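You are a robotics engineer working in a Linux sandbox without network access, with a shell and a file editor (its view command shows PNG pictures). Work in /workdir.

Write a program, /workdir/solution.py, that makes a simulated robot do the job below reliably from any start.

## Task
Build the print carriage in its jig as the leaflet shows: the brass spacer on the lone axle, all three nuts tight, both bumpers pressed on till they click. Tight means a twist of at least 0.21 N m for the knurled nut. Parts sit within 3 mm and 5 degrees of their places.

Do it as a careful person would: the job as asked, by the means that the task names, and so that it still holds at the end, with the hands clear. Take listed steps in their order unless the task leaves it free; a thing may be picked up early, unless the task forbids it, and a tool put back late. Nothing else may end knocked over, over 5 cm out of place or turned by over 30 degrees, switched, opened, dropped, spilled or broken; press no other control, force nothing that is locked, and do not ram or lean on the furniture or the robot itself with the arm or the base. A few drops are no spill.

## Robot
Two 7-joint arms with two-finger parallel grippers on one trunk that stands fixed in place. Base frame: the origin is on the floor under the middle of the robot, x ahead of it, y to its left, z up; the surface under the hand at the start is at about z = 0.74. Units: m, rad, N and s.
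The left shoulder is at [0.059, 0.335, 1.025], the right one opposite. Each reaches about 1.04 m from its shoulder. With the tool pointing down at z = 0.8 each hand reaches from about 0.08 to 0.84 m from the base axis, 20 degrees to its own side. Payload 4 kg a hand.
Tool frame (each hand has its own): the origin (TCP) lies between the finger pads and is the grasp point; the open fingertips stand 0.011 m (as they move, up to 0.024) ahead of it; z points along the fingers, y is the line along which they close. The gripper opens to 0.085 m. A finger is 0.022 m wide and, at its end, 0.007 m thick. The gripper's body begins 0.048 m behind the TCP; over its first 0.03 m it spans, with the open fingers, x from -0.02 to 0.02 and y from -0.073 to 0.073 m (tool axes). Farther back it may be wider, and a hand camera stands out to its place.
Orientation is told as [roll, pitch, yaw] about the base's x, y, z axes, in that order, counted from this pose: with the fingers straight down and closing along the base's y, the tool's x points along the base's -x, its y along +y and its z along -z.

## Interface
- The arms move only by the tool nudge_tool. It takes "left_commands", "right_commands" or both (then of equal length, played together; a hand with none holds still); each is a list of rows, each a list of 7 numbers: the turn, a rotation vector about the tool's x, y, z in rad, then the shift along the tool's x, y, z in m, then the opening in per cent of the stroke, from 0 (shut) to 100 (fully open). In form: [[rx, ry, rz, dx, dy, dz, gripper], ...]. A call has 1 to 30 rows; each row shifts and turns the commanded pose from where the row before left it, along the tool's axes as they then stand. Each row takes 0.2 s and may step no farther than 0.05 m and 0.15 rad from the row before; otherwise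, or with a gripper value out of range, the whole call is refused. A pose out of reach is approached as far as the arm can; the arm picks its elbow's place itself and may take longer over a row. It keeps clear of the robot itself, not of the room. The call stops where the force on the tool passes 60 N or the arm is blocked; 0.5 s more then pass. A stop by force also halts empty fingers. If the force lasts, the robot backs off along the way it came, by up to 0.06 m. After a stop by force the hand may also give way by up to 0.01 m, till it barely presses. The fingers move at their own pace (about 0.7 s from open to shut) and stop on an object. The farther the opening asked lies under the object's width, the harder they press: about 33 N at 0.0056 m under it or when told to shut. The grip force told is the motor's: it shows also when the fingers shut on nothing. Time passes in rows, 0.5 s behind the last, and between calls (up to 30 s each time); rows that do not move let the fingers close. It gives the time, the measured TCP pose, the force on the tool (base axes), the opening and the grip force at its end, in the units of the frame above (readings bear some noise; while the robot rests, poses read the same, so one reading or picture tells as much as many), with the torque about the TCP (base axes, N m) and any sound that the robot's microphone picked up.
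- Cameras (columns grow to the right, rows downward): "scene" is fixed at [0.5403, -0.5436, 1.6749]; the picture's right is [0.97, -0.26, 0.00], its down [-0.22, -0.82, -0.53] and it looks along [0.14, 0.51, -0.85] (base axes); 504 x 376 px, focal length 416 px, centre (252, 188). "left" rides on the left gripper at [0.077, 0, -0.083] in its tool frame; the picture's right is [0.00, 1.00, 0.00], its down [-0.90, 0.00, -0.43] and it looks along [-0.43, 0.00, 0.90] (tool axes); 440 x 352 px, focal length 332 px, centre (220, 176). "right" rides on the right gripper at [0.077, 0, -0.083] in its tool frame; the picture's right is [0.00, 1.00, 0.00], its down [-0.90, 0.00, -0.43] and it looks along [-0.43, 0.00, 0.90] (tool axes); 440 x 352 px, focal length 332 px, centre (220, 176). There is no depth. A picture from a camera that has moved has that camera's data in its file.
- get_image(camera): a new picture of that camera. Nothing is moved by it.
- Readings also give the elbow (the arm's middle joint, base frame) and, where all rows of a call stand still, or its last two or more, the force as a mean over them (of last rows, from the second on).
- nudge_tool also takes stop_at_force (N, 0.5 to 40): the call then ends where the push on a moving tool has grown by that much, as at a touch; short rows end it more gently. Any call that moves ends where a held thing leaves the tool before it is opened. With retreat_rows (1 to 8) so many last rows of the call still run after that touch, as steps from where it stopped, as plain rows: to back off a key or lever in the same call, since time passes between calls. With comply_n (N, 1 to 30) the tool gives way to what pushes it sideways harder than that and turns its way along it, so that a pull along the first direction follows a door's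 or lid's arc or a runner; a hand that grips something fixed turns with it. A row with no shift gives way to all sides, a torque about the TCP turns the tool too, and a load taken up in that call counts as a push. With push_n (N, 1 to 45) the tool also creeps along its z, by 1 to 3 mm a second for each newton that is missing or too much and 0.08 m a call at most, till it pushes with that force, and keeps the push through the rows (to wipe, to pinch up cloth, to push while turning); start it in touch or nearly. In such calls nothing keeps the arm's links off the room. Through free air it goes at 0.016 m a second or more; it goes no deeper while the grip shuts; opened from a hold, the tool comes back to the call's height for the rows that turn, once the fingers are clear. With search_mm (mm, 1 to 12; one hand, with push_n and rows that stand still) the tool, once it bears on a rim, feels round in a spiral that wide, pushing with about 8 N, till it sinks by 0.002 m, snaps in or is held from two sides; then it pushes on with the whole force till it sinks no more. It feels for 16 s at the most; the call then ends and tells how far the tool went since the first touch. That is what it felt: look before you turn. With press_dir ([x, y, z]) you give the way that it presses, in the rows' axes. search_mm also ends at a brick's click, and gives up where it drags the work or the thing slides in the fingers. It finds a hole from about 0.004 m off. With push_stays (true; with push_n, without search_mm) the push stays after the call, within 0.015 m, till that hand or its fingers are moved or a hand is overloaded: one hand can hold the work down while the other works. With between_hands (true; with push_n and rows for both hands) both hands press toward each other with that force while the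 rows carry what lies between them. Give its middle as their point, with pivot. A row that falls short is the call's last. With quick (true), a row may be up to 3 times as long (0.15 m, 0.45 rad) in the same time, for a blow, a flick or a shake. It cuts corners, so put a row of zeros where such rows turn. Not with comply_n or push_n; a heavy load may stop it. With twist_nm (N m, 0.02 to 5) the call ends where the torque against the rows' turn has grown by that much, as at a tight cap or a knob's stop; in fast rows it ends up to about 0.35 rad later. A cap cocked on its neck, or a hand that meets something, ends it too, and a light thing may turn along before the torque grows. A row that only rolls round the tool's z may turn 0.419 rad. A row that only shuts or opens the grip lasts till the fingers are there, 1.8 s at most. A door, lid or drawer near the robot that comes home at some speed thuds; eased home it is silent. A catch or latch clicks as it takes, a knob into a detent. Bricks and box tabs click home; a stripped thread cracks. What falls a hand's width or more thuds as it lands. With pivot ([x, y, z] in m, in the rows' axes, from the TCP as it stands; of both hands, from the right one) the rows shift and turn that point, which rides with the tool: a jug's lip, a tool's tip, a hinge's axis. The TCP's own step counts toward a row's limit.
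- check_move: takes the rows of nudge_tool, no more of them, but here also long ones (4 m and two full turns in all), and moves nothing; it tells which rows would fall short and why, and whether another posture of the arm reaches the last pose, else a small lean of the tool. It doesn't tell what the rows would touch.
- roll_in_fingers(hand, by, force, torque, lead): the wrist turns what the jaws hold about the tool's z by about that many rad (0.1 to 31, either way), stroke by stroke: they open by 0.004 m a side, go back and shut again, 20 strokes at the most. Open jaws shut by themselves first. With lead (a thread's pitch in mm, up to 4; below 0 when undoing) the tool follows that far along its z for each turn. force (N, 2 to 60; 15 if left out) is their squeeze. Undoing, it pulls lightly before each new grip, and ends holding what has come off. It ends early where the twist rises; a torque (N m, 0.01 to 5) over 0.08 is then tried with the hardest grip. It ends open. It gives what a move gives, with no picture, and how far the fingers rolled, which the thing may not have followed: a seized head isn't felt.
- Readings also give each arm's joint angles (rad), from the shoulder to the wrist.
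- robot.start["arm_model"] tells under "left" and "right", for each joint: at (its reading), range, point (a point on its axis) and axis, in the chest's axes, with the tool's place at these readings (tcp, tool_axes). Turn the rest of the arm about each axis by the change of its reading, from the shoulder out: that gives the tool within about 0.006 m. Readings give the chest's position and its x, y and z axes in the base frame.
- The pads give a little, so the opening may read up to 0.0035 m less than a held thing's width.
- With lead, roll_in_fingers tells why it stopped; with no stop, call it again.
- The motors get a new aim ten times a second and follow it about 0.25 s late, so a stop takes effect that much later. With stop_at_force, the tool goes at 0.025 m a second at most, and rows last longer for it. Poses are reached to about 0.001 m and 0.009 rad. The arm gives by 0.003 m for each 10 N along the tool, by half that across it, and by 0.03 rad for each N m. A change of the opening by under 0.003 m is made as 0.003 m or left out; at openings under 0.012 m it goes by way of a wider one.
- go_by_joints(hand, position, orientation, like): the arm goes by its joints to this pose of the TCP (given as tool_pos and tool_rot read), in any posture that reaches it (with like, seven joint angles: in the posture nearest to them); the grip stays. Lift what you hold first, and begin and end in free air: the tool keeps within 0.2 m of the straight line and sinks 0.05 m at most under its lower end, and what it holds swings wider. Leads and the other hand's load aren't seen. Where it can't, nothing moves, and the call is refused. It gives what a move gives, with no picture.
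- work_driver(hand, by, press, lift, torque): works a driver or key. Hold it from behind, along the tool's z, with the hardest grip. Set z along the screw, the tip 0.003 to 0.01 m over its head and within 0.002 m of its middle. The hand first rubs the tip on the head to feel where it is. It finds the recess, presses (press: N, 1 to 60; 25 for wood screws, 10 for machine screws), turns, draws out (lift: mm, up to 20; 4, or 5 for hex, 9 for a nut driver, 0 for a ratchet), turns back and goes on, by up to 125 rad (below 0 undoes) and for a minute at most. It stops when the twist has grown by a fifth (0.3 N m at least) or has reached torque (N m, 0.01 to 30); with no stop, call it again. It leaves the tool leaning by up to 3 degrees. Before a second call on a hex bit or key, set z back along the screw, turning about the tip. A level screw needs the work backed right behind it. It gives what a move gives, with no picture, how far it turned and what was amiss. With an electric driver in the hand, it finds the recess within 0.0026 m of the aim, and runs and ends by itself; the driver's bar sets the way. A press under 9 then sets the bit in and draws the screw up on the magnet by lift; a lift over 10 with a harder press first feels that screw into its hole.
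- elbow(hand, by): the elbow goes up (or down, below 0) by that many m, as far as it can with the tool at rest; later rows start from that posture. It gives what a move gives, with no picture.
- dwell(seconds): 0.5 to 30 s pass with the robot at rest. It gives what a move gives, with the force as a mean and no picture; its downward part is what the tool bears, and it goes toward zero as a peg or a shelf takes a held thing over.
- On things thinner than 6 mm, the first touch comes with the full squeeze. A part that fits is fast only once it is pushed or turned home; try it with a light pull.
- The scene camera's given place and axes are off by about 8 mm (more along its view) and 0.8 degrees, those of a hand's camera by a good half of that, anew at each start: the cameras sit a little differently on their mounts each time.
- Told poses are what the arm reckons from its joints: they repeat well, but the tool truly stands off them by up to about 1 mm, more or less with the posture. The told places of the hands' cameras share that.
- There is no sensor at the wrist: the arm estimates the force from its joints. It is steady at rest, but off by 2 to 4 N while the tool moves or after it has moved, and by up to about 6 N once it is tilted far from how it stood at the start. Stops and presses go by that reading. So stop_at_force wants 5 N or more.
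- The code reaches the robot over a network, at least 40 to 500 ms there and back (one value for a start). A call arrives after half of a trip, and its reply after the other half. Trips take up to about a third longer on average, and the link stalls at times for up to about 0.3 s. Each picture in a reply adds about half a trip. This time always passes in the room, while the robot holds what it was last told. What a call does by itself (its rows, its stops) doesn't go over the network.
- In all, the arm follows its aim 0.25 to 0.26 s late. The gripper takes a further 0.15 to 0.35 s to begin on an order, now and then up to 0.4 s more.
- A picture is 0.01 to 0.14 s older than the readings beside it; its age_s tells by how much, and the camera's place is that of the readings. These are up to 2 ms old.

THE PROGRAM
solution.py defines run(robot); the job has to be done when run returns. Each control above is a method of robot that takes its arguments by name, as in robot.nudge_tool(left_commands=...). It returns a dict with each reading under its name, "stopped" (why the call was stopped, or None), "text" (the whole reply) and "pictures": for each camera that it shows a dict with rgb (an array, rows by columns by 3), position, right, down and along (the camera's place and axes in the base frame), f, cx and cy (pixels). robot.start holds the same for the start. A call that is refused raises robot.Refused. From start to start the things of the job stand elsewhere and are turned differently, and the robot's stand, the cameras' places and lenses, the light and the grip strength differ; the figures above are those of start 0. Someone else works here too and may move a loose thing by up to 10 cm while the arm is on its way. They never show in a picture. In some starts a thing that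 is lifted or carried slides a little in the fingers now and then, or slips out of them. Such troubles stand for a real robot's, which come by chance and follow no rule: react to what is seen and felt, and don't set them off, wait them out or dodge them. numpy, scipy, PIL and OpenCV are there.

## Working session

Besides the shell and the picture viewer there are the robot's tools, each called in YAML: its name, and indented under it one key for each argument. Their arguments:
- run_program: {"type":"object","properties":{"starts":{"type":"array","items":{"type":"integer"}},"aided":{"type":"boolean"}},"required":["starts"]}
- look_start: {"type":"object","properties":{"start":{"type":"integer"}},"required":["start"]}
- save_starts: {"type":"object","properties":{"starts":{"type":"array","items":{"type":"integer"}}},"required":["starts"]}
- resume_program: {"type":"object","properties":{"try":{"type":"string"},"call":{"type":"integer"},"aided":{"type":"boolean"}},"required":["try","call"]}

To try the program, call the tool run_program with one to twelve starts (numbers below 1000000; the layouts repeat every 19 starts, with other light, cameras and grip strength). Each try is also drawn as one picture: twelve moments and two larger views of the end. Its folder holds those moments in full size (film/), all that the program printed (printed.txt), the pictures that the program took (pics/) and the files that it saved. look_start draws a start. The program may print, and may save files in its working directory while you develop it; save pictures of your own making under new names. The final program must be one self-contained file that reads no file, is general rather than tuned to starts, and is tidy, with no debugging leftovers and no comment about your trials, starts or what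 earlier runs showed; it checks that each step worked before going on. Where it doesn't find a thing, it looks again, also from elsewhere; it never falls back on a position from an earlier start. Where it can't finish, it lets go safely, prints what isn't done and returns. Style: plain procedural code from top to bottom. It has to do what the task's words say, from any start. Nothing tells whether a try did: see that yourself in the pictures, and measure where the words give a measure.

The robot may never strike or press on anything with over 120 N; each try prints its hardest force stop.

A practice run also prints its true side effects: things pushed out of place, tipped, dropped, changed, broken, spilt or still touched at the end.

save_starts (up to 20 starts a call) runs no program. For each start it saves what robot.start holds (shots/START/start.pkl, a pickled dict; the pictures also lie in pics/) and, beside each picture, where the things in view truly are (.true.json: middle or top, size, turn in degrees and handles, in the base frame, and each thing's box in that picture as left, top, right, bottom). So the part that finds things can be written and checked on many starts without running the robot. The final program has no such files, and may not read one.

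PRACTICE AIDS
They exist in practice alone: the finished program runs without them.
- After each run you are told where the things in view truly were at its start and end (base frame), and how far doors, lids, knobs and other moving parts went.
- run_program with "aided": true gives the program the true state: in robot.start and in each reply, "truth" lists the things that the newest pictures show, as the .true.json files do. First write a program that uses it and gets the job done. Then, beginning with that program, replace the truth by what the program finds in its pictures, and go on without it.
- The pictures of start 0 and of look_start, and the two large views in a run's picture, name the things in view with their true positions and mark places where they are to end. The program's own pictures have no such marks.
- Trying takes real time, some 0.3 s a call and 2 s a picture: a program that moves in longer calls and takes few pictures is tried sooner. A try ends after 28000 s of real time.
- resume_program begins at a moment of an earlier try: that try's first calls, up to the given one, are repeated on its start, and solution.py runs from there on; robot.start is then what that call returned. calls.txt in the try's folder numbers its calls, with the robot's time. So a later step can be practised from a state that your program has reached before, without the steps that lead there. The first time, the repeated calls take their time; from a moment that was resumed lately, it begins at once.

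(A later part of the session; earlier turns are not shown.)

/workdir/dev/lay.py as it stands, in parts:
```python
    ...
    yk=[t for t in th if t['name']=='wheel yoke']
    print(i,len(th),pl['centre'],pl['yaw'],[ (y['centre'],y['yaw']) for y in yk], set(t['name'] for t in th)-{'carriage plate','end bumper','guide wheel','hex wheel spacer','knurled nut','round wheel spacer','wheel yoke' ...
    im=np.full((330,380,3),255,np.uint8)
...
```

View /workdir/dev/a.png

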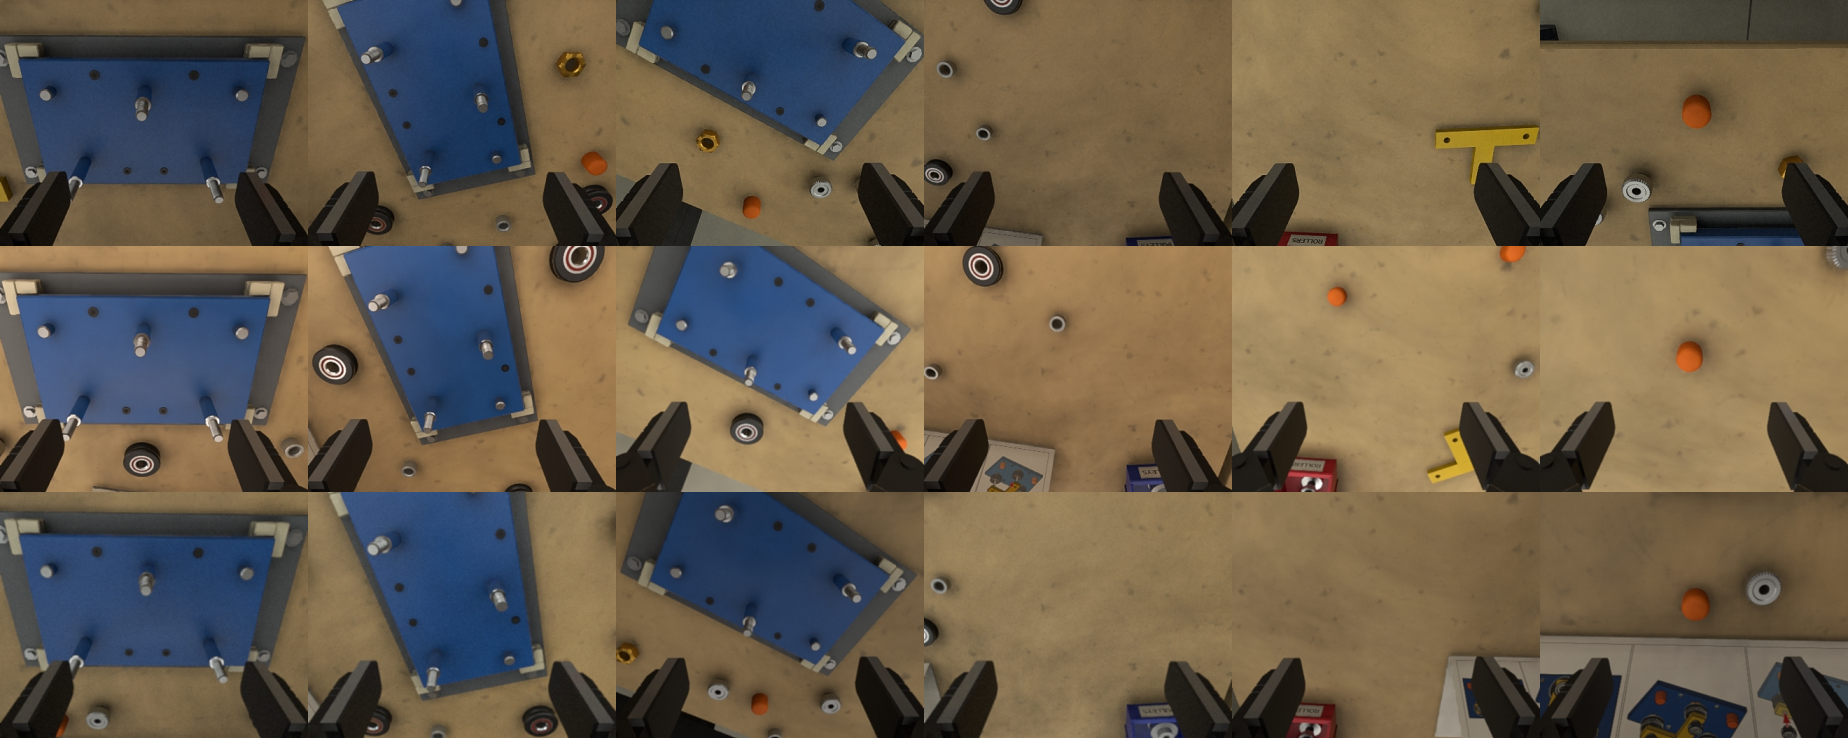

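View /workdir/dev/b.png

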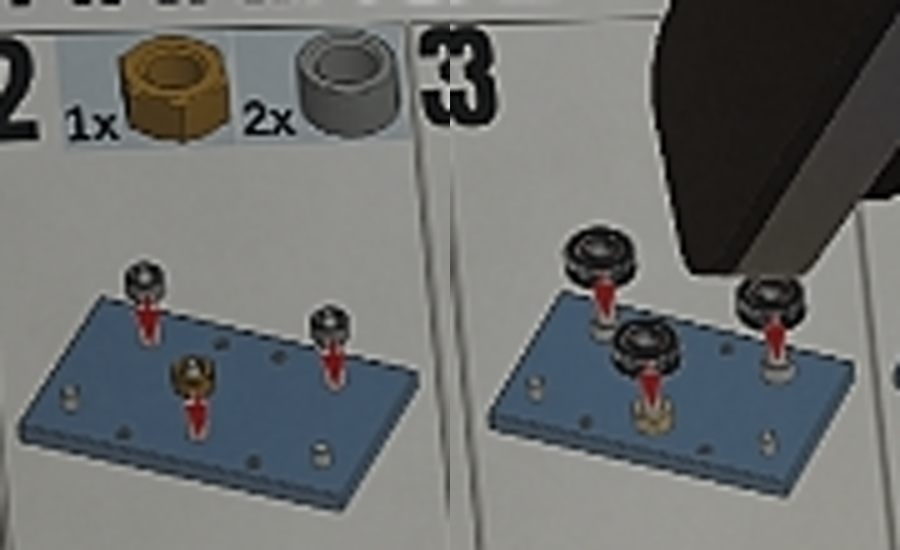

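```bash
cd /workdir
cat > dev/core.py <<'E'
import cv2
import numpy as np
from scipy import ndimage
from scipy.optimize import least_squares
from scipy.spatial.transform import Rotation
TABLE=0.74
TAN=np.array([160.,132.,92.])
def table_colour(rgb):
    px=cv2.blur(rgb,(5,5)).reshape(-1,3)[::7].astype(float)+1
    warm=np.log(px[:,0]/px[:,2]); green=np.log(px[:,1]**2/px[:,0]/px[:,2])
    tan=(warm>0.25)&(warm<0.95)&(abs(green-0.15)<0.25)&(px[:,0]>60)
    return np.median(px[tan],axis=0), tan.mean()
def mkview(pic,mount=np.zeros(6),tan=None):
    told=np.array([pic['right'],pic['down'],pic['along']]).T
    told=Rotation.from_matrix(told).as_matrix()
    if tan is None: tan=table_colour(pic['rgb'])[0]
    v=dict(rgb=(pic['rgb']*(TAN/tan)).astype(np.float32),told=(np.array(pic['position']),told),f=pic['f'],c=np.array([pic['cx'],pic['cy']])-0.5)
    return mounted(v,mount)
def mounted(v,m):
    p,R=v['told']
    return dict(v,eye=p+R@m[:3],axes=R@Rotation.from_rotvec(m[3:]).as_matrix())
def project(v,p):
    q=(p-v['eye'])@v['axes']
    return v['c']+v['f']*q[...,:2]/np.maximum(q[...,2:],1e-3)
def sample(img,uv):
    sh=uv.shape[:-1]; uv=uv.reshape(-1,2)
    if img.ndim==2: return ndimage.map_coordinates(img,uv.T[::-1],order=1,cval=np.nan).reshape(sh)
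    return np.stack([sample(img[...,k],uv) for k in range(3)],-1).reshape(*sh,3)
def top_view(v,c,half,res):
    g=np.arange(-half,half+res/2,res); X,Y=np.meshgrid(g,g,indexing='ij')
    return sample(v['rgb'],project(v,np.stack([X,Y,0*X],-1)+c))
def circle(x,y,z,r,n):
    a=np.arange(n)*2*np.pi/n; o=np.c_[np.cos(a),np.sin(a),0*a]
    return np.array([x,y,z])+r*o,o
def line(a,b,z,n):
    a,b=np.array(a),np.array(b); d=(b-a)/np.linalg.norm(b-a)
    return np.c_[np.linspace(a,b,n),np.full(n,z)],np.tile([d[1],-d[0],0],(n,1))
def place(x,p):
    R=Rotation.from_euler('z',x[3]).as_matrix()
    return p@R.T+x[:3]
def measure(v,chan,P,N,span,least):
    t=np.linspace(-span,span,25)
    uv=project(v,P[:,None]+t[:,None]*N[:,None])
    d=project(v,P+1e-4*np.cross([0,0,1],N))-project(v,P)
    n=np.c_[d[:,1],-d[:,0]]/np.linalg.norm(d,axis=1,keepdims=True)
    n*=np.sign(np.sum(n*(uv[:,-1]-uv[:,0]),1))[:,None]
    fall=sample(chan,uv-n[:,None])-sample(chan,uv+n[:,None])
    ok=np.isfinite(fall).all(1); fall=np.nan_to_num(fall)
    k=fall.argmax(1); i=np.arange(len(P)); peak=fall[i,k]
    w=np.clip(fall-0.6*peak[:,None],0,None)*(np.linalg.norm(uv-uv[i,k][:,None],axis=2)<2.5)+1e-9
    at=(w[...,None]*uv).sum(1)/w.sum(1)[:,None]
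    return at,n,ok&(peak>least)&(k>0)&(k<24)
E
cat > dev/t_cal.py <<'E'
import pickle,sys; sys.path.insert(0,'dev')
from core import *
def plate(g):
    hx,hy,x1,y1,x2,y2,r,z=g
    cs=[line((hx,-hy+.004),(hx,hy-.004),z,30),line((hx-.004,hy),(-hx+.004,hy),z,20),line((-hx,hy-.004),(-hx,-hy+.004),z,30),line((-hx+.004,-hy),(hx-.004,-hy),z,20)]
    for x,y in((x1,y1),(x1,-y1),(x2,y2),(x2,-y2)):
        p,n=circle(x,y,z,r,20); cs.append((p,-n))
    return np.vstack([c[0] for c in cs]),np.vstack([c[1] for c in cs])
G0=np.array([.062,.1,-.049,.04,.047,.018,.004,.764])
sets=[]
for s in (9,12,5,8):
    D=pickle.load(open(f'runs/008_start{s}/log.pkl','rb')); C=np.array([t for t in D['truth'] if 'plate' in t['name']][0]['centre'][:2])
    for h in ('left','right'):
        L=[l for l in D['log'] if l['hand']==h]
        tan=np.median([table_colour(l['pic']['rgb'])[0] for l in L[:4]],0); 
        obs=[]
        for l in L:
            if l['tag']!='cal': continue
            v=mkview(l['pic'],tan=tan); ch=cv2.GaussianBlur(v['rgb'][...,2]-v['rgb'][...,0],(0,0),0.8)
            P,N=plate(G0); P=P+[*C,0]
            use=np.r_[np.sum((P[:100]-v['eye'])*N[:100],1)>0.005,np.ones(80,bool)]
            g=np.arange(-.014,.0141,.001); sh=np.stack(np.meshgrid(g,g,[-.006,-.003,0,.003,.006]),-1).reshape(-1,1,3)
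            sc=np.nan_to_num(np.clip(sample(ch,project(v,P[use]+sh-.0015*N[use]))-sample(ch,project(v,P[use]+sh+.0015*N[use])),0,60)).sum(1)
            m=np.r_[-v['axes'].T@sh[sc.argmax(),0],0,0,0]
            for span in (.003,.002,.0015):
                at,n,ok=measure(mounted(v,m),ch,P,N,span,12); ok&=use
                f=lambda m:np.r_[np.sum((project(mounted(v,m),P)-at)*n,1)[ok],m[3:]*50]
                r=least_squares(f,m,loss='soft_l1',f_scale=.3,x_scale=.001); m=r.x
            ok[ok]=abs(r.fun[:-3])<1
            obs.append((v,at,n,ok))
            #print(s,h,(m*1000).round(1),ok.sum(),use.sum(),np.std(r.fun[abs(r.fun)<1]).round(2))
        sets.append((s,h,C,obs,tan))
def res1(st,x,g):
    P,N=plate(g); P=place(np.r_[x[6:8]+st[2],0,x[8]],P)
    return np.concatenate([np.sum((project(mounted(v,x[:6]),P)-at)*n,1)[ok] for v,at,n,ok in st[3]])
def res(X):
    g=np.r_[X[:7],.764]
    return np.concatenate([res1(st,X[7+9*i:16+9*i],g) for i,st in enumerate(sets)])
r=least_squares(res,np.r_[G0[:7],np.zeros(9*len(sets))],loss='soft_l1',f_scale=.3,x_scale=.001)
print('geom',(r.x[:7]*1000).round(2),np.std(r.fun))
out={}
for i,st in enumerate(sets):
    x=r.x[7+9*i:16+9*i]; print(st[0],st[1],st[4],(x*1000).round(1),np.std(res1(st,x,np.r_[r.x[:7],.764])).round(2)); out[st[0],st[1]]=(x[:6],st[4])
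pickle.dump(out,open('dev/mounts.pkl','wb'))
Rs=[];ts=[]
for l in D['log']:
    R=Rotation.from_euler('xyz',l['rot']).as_matrix()@np.diag([-1,1,-1]); p,Rc=mkview(l['pic'],tan=TAN)['told']
    Rs.append(R.T@Rc); ts.append(R.T@(p-l['pos']))
print(np.mean(Rs,0).round(4),np.mean(ts,0).round(5),np.std(Rs,0).round(4),np.std(ts,0).round(5))
E
time python3 dev/t_cal.py
```

```text
geom [ 61.55  99.41 -50.01  40.18  45.75  18.11   3.98] 0.4500526789681296
9 left [126.5 104.5  72. ] [  3.5  -3.4  -0.3  -2.8 -17.7  35.6  -0.1  -0.8 -42.6] 0.35
9 right [138.5 116.5  79.5] [  14.7    3.5    6.8   -5.3  -91.   198.1    3.9   -9.  -217.7] 0.35
12 left [151.  119.   79.5] [  22.1   -2.6    1.4   -6.9  -98.5  200.7   -0.4   -2.1 -223.2] 0.35
12 right [162.  136.5  94. ] [ -4.7   3.1 -11.2  -2.6  33.9 -74.2  -0.    1.   81.8] 0.82
5 left [141.5 120.   84. ] [ -6.7  -3.    1.7  -9.   28.7 -43.5  -0.   -0.2  43.9] 0.3
5 right [126.5 104.   71.5] [-1.530e+01  1.200e+00  0.000e+00 -6.700e+00  7.950e+01 -1.612e+02
 -1.700e+00  1.000e-01  1.871e+02] 0.27
8 left [115.5 101.5  79. ] [ -3.3   1.6   3.6  -3.8  36.1 -59.6  -1.2  -0.4  68.4] 0.27
8 right [134.5 111.5  82. ] [ -24.2    4.5    1.1   -4.   153.7 -290.6  -12.2    2.4  330.8] 0.55
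[[ 6.000e-04 -9.030e-01 -4.296e-01]
 [ 1.000e+00  8.000e-04 -3.000e-04]
 [ 6.000e-04 -4.296e-01  9.030e-01]] [ 0.07691 -0.00023 -0.08297] [[0.0007 0.0006 0.0013]
 [0.     0.0007 0.0008]
 [0.0007 0.0013 0.0006]] [0.00026 0.00033 0.00074]
real	0m9.769s
user	0m12.799s
sys	0m0.483s
```

```bash
cd /workdir; python3 - <<'E'
src=open('dev/t_cal.py').read().split("def res1")[0]
exec(src)
from scipy.sparse import lil_matrix
views=[(st,o) for st in sets for o in st[3]]
def rv(st,o,m,g,k1=0):
    P,N=plate(np.r_[g,.764]); v,at,n,ok=o
    uv=project(mounted(v,m),P+[*st[2],0]); d=(uv-v['c'])/332
    uv=uv+332*k1*d*np.sum(d*d,1,keepdims=True)
    return np.sum((uv-at)*n,1)[ok]
def res(X):
    return np.concatenate([rv(st,o,X[8+6*i:14+6*i],X[:7],X[7]) for i,(st,o) in enumerate(views)]+[[(X[3]-.04)*1e5]])
r=least_squares(res,np.r_[G0[:7],np.zeros(1+6*len(views))],loss='soft_l1',f_scale=.3,x_scale=.001,max_nfev=25)
print((r.x[:8]*1000).round(2),np.std(r.fun))
for i,(st,o) in enumerate(views):
    m=r.x[8+6*i:14+6*i]; print(st[0],st[1],(m*1000).round(1),o[3].sum(),np.std(rv(st,o,m,r.x[:7],r.x[7])).round(2))
E
```

```text
[ 61.2   98.87 -49.46  39.94  45.55  18.01   3.96  -1.1 ] 0.3408025973539599
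9 left [ 0.  -2.1  0.9  2.8  1.2 -2.8] 130 0.19
9 left [ 0.3 -3.4  1.1 -1.6  0.3 -2.7] 146 0.14
9 left [-1.4 -4.7  1.3 -7.   6.6 -1.2] 120 0.22
9 left [  1.5  -6.    1.3 -13.2  -4.3  -8.3] 108 0.33
9 right [-1.5  2.9  7.8 -3.7  6.3  3.8] 133 0.3
9 right [-2.6  2.9  8.  -3.   8.7  4.2] 141 0.16
9 right [ 0.5  2.6  7.8 -2.6  0.6 -0.3] 124 0.18
9 right [ 1.5  3.1  7.4 -1.  -4.1 -0.1] 81 0.22
12 left [ 4.  -4.3  1.2 -0.2 -0.  -0.5] 132 0.19
12 left [ 3.4 -5.4  1.5 -4.3  1.1  0.3] 147 0.14
12 left [  2.6  -7.    1.6 -13.2   7.9   2.4] 124 0.3
12 left [  6.4  -6.4   1.9 -14.4  -9.4  -3.4] 115 0.23
12 right [  0.8   4.4 -10.1   5.3   1.5  -0.9] 139 0.18
12 right [ 0.3  3.2 -9.6 -0.3  2.3  0.5] 147 0.18
12 right [ 2.6  3.2 -9.7 -2.4 -5.9 -2.1] 139 0.2
12 right [ -0.5   0.6  -8.5 -10.2   6.6  11. ] 92 1.25
5 left [-3.1 -0.9  3.  -0.4 11.  -3.3] 136 0.21
5 left [-2.4 -1.5  3.2 -3.4  8.2 -3.1] 115 0.27
5 left [ -3.8  -3.5   2.9 -11.4  11.1  -4.4] 107 0.24
5 left [-1.6 -3.   3.  -6.8  0.5 -7.6] 114 0.19
5 right [-0.6  1.4  0.9 -0.4  2.5  8.6] 135 0.19
5 right [-1.1  0.9  1.2 -4.3  3.1  9.2] 147 0.18
5 right [ 1.4 -1.1  0.4 -5.7 -7.7  5.7] 132 0.17
5 right [-1.4 -1.7 -0.  -9.5 -2.8  6.5] 118 0.19
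8 left [2.3 4.6 5.5 3.8 8.9 2.9] 131 0.18
8 left [ 2.2  3.2  5.9 -2.2  8.   2.8] 147 0.17
8 left [ 0.7  2.6  5.7 -5.6 11.5  3.7] 146 0.2
8 left [ 1.   2.9  5.9 -4.5 11.2  4. ] 147 0.2
8 right [ 0.3  2.9  1.   1.4 12.9  7.2] 135 0.22
8 right [ 0.5  2.7  0.9  0.7 13.5  7.7] 133 0.22
8 right [ 3.8  1.3 -0.2 -3.  -3.1  2.9] 95 0.22
8 right [ 1.4  1.2  0.2 -1.6  7.6  6.7] 105 0.88
```

```bash
cd /workdir; cat > dev/t_crop.py <<'E'
src=open('dev/t_cal.py').read().split("def res1")[0]
exec(src)
G=np.array([.0613,.099,-.0497,.04,.0456,.018,.004,.764])
rows=[];M={}
for st in sets:
    def f(x):
        P,N=plate(G); P=place(np.r_[x[6:8]+st[2],0,0],P)
        return np.concatenate([np.sum((project(mounted(v,x[:6]),P)-at)*n,1)[ok] for v,at,n,ok in st[3]])
    r=least_squares(f,np.zeros(8),loss='cauchy',f_scale=.3,x_scale=.001); x=r.x
    print(st[0],st[1],(x*1000).round(1),np.median(abs(r.fun)).round(2)); M[st[0],st[1]]=(x[:6],st[4])
    row=[]
    for k,pts in ((0,[(-.035,0,.815),(.035,.058,.815),(-.035,.078,.776),(-.05,.04,.764),(.046,.018,.764),(.0,.1,.764)]),(2,[(-.035,0,.815),(.035,.058,.815),(.035,-.058,.815),(-.035,.078,.776),(-.035,-.078,.776),(-.062,0,.764)])):
        v=mounted(st[3][k][0],x[:6])
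        for p in pts:
            t=np.nan_to_num(top_view(v,np.array(p)+[*(st[2]+x[6:8]),0],.008,.000125)).clip(0,255).astype(np.uint8).copy()
            t[64,::4]=(255,0,0);t[::4,64]=(255,0,0); row.append(t)
    rows.append(np.hstack(row))
pickle.dump(M,open('dev/mounts.pkl','wb'))
cv2.imwrite('dev/a.png',np.vstack(rows[:6])[:,:,::-1])
E
python3 dev/t_crop.py
```

```text
9 left [ 0.  -3.   0.5 -0.6  1.  -2.5  0.1 -0.1] 0.17
9 right [-0.6  2.8  7.1 -2.2  2.5  2.2 -0.3  0.1] 0.26
12 left [ 4.3 -4.9  1.1 -5.3 -2.1 -0.3  0.8 -0.1] 0.2
12 right [  1.6   3.1 -10.2  -1.3  -0.7  -0.9   0.3   0.3] 0.21
5 left [-3.1 -3.   2.5 -7.7  9.3 -3.8 -0.4 -0.4] 0.18
5 right [-1.  -0.6  0.4 -8.1 -1.   7.5 -0.4 -1.2] 0.16
8 left [ 1.5  1.9  4.7 -2.6  7.1  2.2 -1.3 -1.2] 0.18
8 right [ 1.   0.9  0.2 -5.4  9.4  7.5 -0.3 -0.2] 0.26
```

View /workdir/dev/a.png

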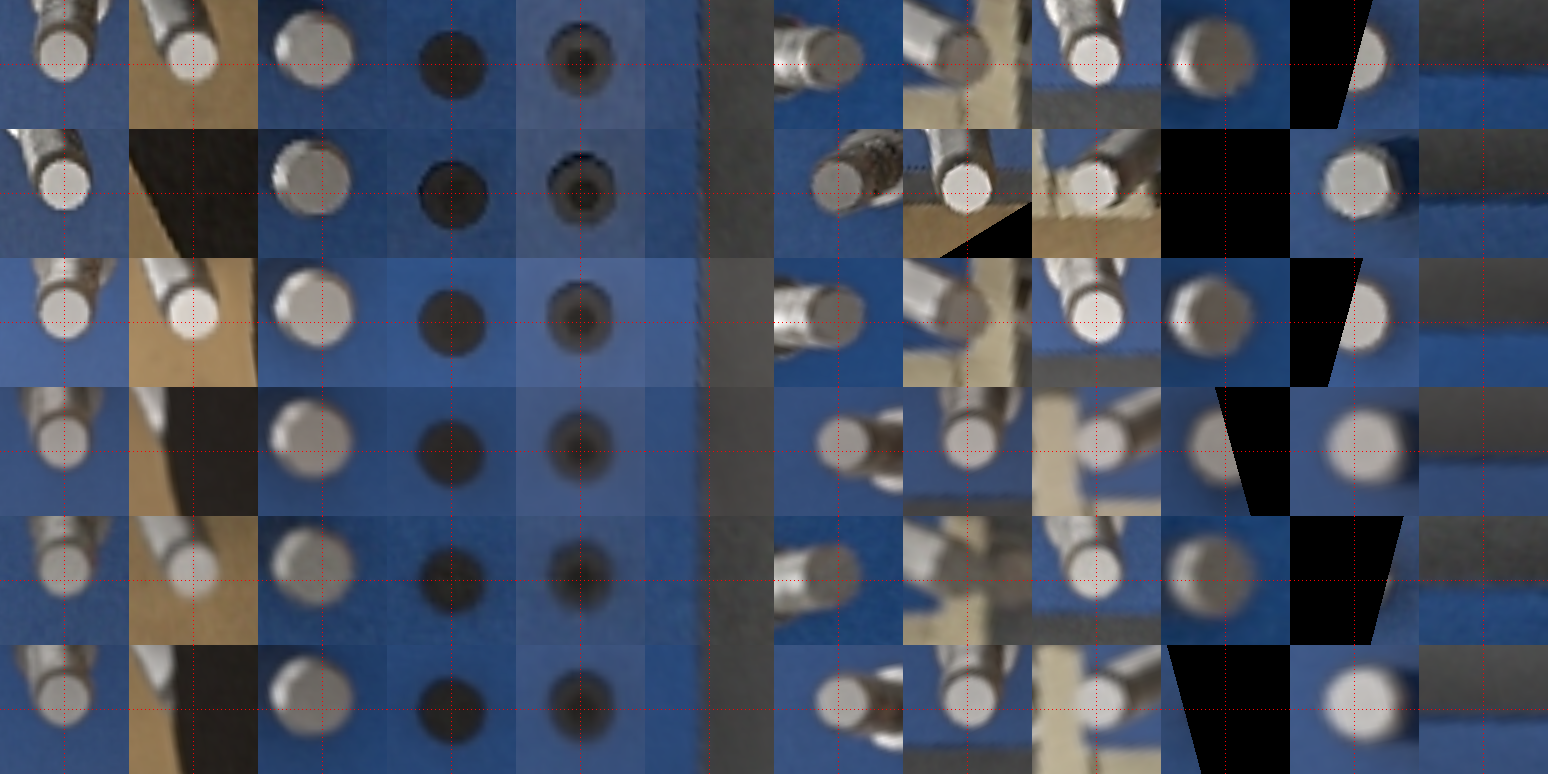

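```bash
cd /workdir; cat > dev/t_geo.py <<'E'
src=open('dev/t_cal.py').read().split("def res1")[0]
exec(src)
M=pickle.load(open('dev/mounts.pkl','rb'))
names='hx+ hx- hy x1 y1 x2 y2 rs zs ze rt px py rp zp zt'.split()
G=np.array([.0613,.0613,.099,-.0497,.04,.0456,.018,.004,.764,.764,.0031,-.036,.0775,.0042,.776,.815])
def model(g):
    a,b,hy,x1,y1,x2,y2,rs,zs,ze,rt,px,py,rp,zp,zt=g
    cs=[line((a,-hy+.004),(a,hy-.004),ze,30),line((a-.004,hy),(-b+.004,hy),ze,20),line((-b,hy-.004),(-b,-hy+.004),ze,30),line((-b+.004,-hy),(a-.004,-hy),ze,20)]
    for x,y in((x1,y1),(x1,-y1),(x2,y2),(x2,-y2)):
        p,n=circle(x,y,zs,rs,20); cs.append((p,-n))
    for x,y in((-.036,0),(.034,.058),(.034,-.058)): cs.append(circle(x,y,zt,rt,20))
    for s in(1,-1): cs.append(circle(px,s*py,zp,rp,20))
    return np.vstack([c[0] for c in cs]),np.vstack([c[1] for c in cs])
S2=[]
for st in sets:
    obs=[]
    for v,at,n,ok in st[3]:
        P,N=model(G); P=P+[*st[2],0]; vv=mounted(v,M[st[0],st[1]][0])
        ch=cv2.GaussianBlur(v['rgb'].min(2),(0,0),0.6)
        a2,n2,o2=measure(vv,ch,P[180:],N[180:],.0018,25)
        o2&=np.repeat(o2.reshape(-1,20).mean(1)>.75,20)
        obs.append((v,np.vstack([at,a2]),np.vstack([n,n2]),np.r_[ok,o2]))
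    S2.append(obs)
def r1(i,x,g,full=False):
    P,N=model(g); P=place(np.r_[x[6:8]+sets[i][2],0,x[8]],P)
    rr=[np.where(ok,np.sum((project(mounted(v,x[:6]),P)-at)*n,1),np.nan if full else 0) for v,at,n,ok in S2[i]]
    return np.array(rr) if full else np.r_[np.concatenate(rr),x[8]*2000]
def res(X): return np.concatenate([r1(i,X[16+9*i:25+9*i],X[:16]) for i in range(8)]+[[(X[8]-.764)*1e5]])
r=least_squares(res,np.r_[G,np.concatenate([np.r_[M[st[0],st[1]][0],0,0,0] for st in sets])],loss='cauchy',f_scale=.4,x_scale=.001,max_nfev=30)
print(dict(zip(names,(r.x[:16]*1000).round(2).tolist())))
for i,st in enumerate(sets):
    x=r.x[16+9*i:25+9*i]; e=abs(r1(i,x,r.x[:16],True)); print(st[0],st[1],(x*1000).round(1),[np.nanmedian(e[:,a:b]).round(2) for a,b in((0,100),(100,180),(180,240),(240,280))]); M[st[0],st[1]]=(x[:6],st[4])
pickle.dump(M,open('dev/mounts.pkl','wb'))
rows=[]
H={'round wheel spacer':.752,'hex wheel spacer':.752,'guide wheel':.755,'knurled nut':.758,'end bumper':.76}
for s in (9,12,5,8):
    D=pickle.load(open(f'runs/008_start{s}/log.pkl','rb'))
    for l in D['log']:
        if l['tag'] in H:
            v=mkview(l['pic'],*M[s,l['hand']]); rows.append((l['tag'],np.nan_to_num(top_view(v,np.array([*l['pos'][:2],H[l['tag']]]),.03,.0004)).clip(0,255).astype(np.uint8)))
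rows=[r[1] for r in sorted(rows,key=lambda r:r[0])]
while len(rows)%11: rows.append(rows[0]*0)
cv2.imwrite('dev/a.png',np.vstack([np.hstack(rows[k:k+11]) for k in range(0,len(rows),11)])[:,:,::-1])
E
time python3 dev/t_geo.py
```

```text
{'hx+': 61.79, 'hx-': 61.74, 'hy': 99.62, 'x1': -50.0, 'y1': 39.95, 'x2': 45.1, 'y2': 18.0, 'rs': 3.96, 'zs': 815.13, 'ze': 813.38, 'rt': 3.02, 'px': -36.05, 'py': 78.03, 'rp': 4.29, 'zp': 825.21, 'zt': 865.48}
9 left [  0.4  19.2 -44.9   0.4  -0.1  -2.9   0.4  -0.2  -0. ] [np.float64(0.15), np.float64(0.12), np.float64(0.16), np.float64(0.28)]
9 right [ -0.5  24.7 -38.7  -1.7   1.7   1.4  -0.3   0.1  -0. ] [np.float64(0.19), np.float64(0.23), np.float64(0.24), np.float64(0.28)]
12 left [  4.3  17.3 -44.5  -4.5  -2.1  -0.4   1.2  -0.   -0. ] [np.float64(0.25), np.float64(0.16), np.float64(0.22), np.float64(0.38)]
12 right [  1.8  25.6 -56.    1.   -1.7  -1.    0.4   0.4   0. ] [np.float64(0.26), np.float64(0.14), np.float64(0.19), np.float64(0.16)]
5 left [ -3.   19.6 -43.1  -5.2   9.2  -4.   -0.   -0.2   0. ] [np.float64(0.26), np.float64(0.12), np.float64(0.21), np.float64(0.12)]
5 right [ -0.8  22.2 -45.3  -4.5  -1.7   6.9  -0.1  -1.2   0. ] [np.float64(0.25), np.float64(0.14), np.float64(0.2), np.float64(0.14)]
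8 left [  1.4  23.4 -41.3  -2.5   7.1   2.3  -1.1  -1.2   0. ] [np.float64(0.21), np.float64(0.14), np.float64(0.27), np.float64(0.32)]
8 right [  2.   24.4 -45.8   1.3   4.2   4.3  -0.1  -0.2   0. ] [np.float64(0.27), np.float64(0.18), np.float64(0.24), np.float64(0.15)]
real	0m9.117s
user	0m11.453s
sys	0m0.396s
```

View /workdir/dev/a.png

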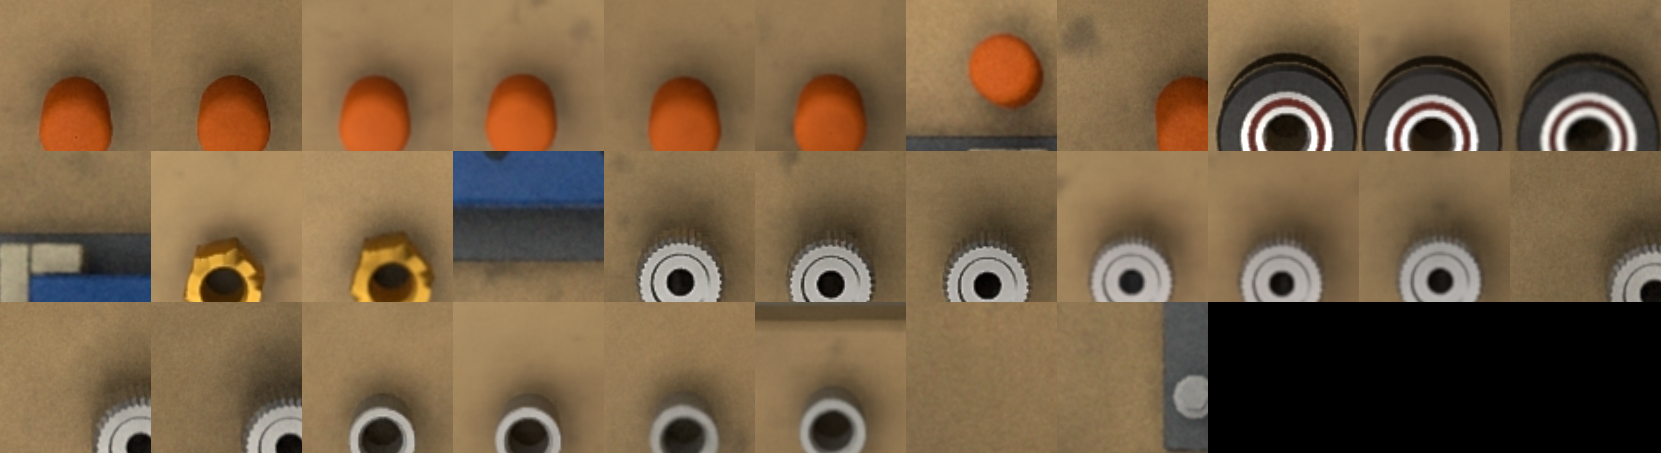

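```bash
cd /workdir
python3 dev/t_crop.py >/dev/null; sed -i 's/^def res(X): return np.concatenate(\[r1(i,X\[16+9\*i:25+9\*i\],X\[:16\]) for i in range(8)\].*$/def res(X): return np.concatenate([r1(i,X[16+9*i:25+9*i],np.r_[X[:15],.815]) for i in range(8)])/' dev/t_geo.py
cat >> dev/t_geo.py <<'E'
prof={}
for s in (9,12,5,8):
    D=pickle.load(open(f'runs/008_start{s}/log.pkl','rb'))
    for l in D['log']:
        if l['tag'] in H and l['tag']!='end bumper' and s!=8:
            v=mkview(l['pic'],*M[s,l['hand']]); c=np.array([t['centre'] for t in D['truth'] if t['name']==l['tag']]); c=c[np.argmin(np.linalg.norm(c[:,:2]-l['pos'][:2],axis=1))]
            if np.linalg.norm(c[:2]-l['pos'][:2])>.003: continue
            rr=np.arange(2,25,.5)/1000; ro={'guide wheel':.021,'knurled nut':.013}.get(l['tag'],.011)
            def pol(c): return np.array([sample(v['rgb'].mean(2),project(v,circle(*c,H[l['tag']],r,48)[0])) for r in rr])
            best=min(((np.nanstd(pol(c[:2]+[dx,dy])[rr<ro],axis=1).mean(),dx,dy) for dx in np.arange(-.002,.0021,.0004) for dy in np.arange(-.002,.0021,.0004)))
            p=np.median(pol(c[:2]+best[1:]),1); d=np.diff(p)
            pk=[(round(float(np.average(rr[i-1:i+2]+.00025,weights=abs(d[i-1:i+2]))*1000),1),int(d[i])) for i in range(1,len(d)-1) if abs(d[i])>7 and abs(d[i])>=abs(d[i-1]) and abs(d[i])>=abs(d[i+1])]
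            print(s,l['tag'],np.round(np.array(best[1:])*1000,1),pk)
E
python3 dev/t_geo.py | sed 's/np.float64//g'
```

```text
{'hx+': 61.77, 'hx-': 61.68, 'hy': 99.59, 'x1': -50.01, 'y1': 39.95, 'x2': 45.09, 'y2': 18.0, 'rs': 3.96, 'zs': 764.67, 'ze': 762.98, 'rt': 3.02, 'px': -36.05, 'py': 78.03, 'rp': 4.29, 'zp': 774.72, 'zt': 731.23}
9 left [ 0.3 -2.7  0.5  0.4  0.2 -2.7  0.4 -0.1 -0. ] [(0.14), (0.13), (31.25), (0.28)]
9 right [-0.5  2.8  6.8 -2.1  1.8  1.4 -0.2  0.2 -0. ] [(0.18), (0.23), (37.41), (0.3)]
12 left [ 4.2 -4.5  1.1 -4.3 -1.6 -0.4  1.2 -0.1 -0. ] [(0.22), (0.15), (32.11), (0.33)]
12 right [  1.9   3.8 -10.4   0.6  -1.7  -1.1   0.6   0.3   0. ] [(0.25), (0.15), (28.77), (0.17)]
5 left [-3.1 -2.   2.5 -4.6  9.3 -3.9 -0.  -0.4  0. ] [(0.27), (0.13), (31.49), (0.11)]
5 right [-0.9  0.4  0.2 -4.6 -1.6  6.9 -0.  -1.2  0. ] [(0.29), (0.14), (33.18), (0.14)]
8 left [ 1.6  1.8  4.3 -2.9  7.   2.2 -1.1 -1.1  0. ] [(0.22), (0.14), (26.83), (0.33)]
8 right [ 2.1  2.4 -0.2 -0.1  3.7  4.3 -0.1 -0.4  0. ] [(0.33), (0.22), (59.84), (0.24)]
9 round wheel spacer [0.4 0.4] [(7.3, 42), (10.2, -37)]
9 guide wheel [ 0.4 -0.4] [(7.4, 84), (9.7, -102), (12.1, 94), (14.1, -103), (20.4, -19), (21.7, 43)]
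9 knurled nut [-0.8 -0.4] [(4.2, 109), (8.3, -85), (9.1, 52), (12.2, -71)]
9 knurled nut [0. 0.] [(4.2, 107), (8.4, -83), (12.2, -66)]
9 knurled nut [0.  0.8] [(4.1, 112), (8.2, -60), (9.2, 56), (12.2, -66)]
12 round wheel spacer [0.8 0.8] [(6.8, 37), (7.6, 30), (10.2, -35)]
12 guide wheel [0.8 0.4] [(7.3, 86), (9.7, -88), (11.9, 77), (14.2, -91), (20.4, -15), (21.8, 35)]
12 hex wheel spacer [ 0.4 -0.4] [(6.8, 36), (11.2, -32), (13.3, 8)]
12 knurled nut [-0.4  0.4] [(3.8, 55), (8.2, -27), (9.3, 26), (12.3, -31)]
12 knurled nut [-0.4  0. ] [(3.8, 54), (7.9, -24), (9.2, 19), (12.2, -36)]
5 guide wheel [0. 0.] [(7.3, 68), (9.8, -66), (11.8, 67), (14.3, -61), (21.8, 19)]
5 round wheel spacer [-0.8 -0.4] [(6.7, 31), (10.2, -23)]
5 round wheel spacer [-0.4 -0.8] [(7.2, 32), (10.2, -25)]
5 knurled nut [-0.8 -0.8] [(3.8, 56), (8.1, -26), (9.4, 21), (12.2, -32)]
```

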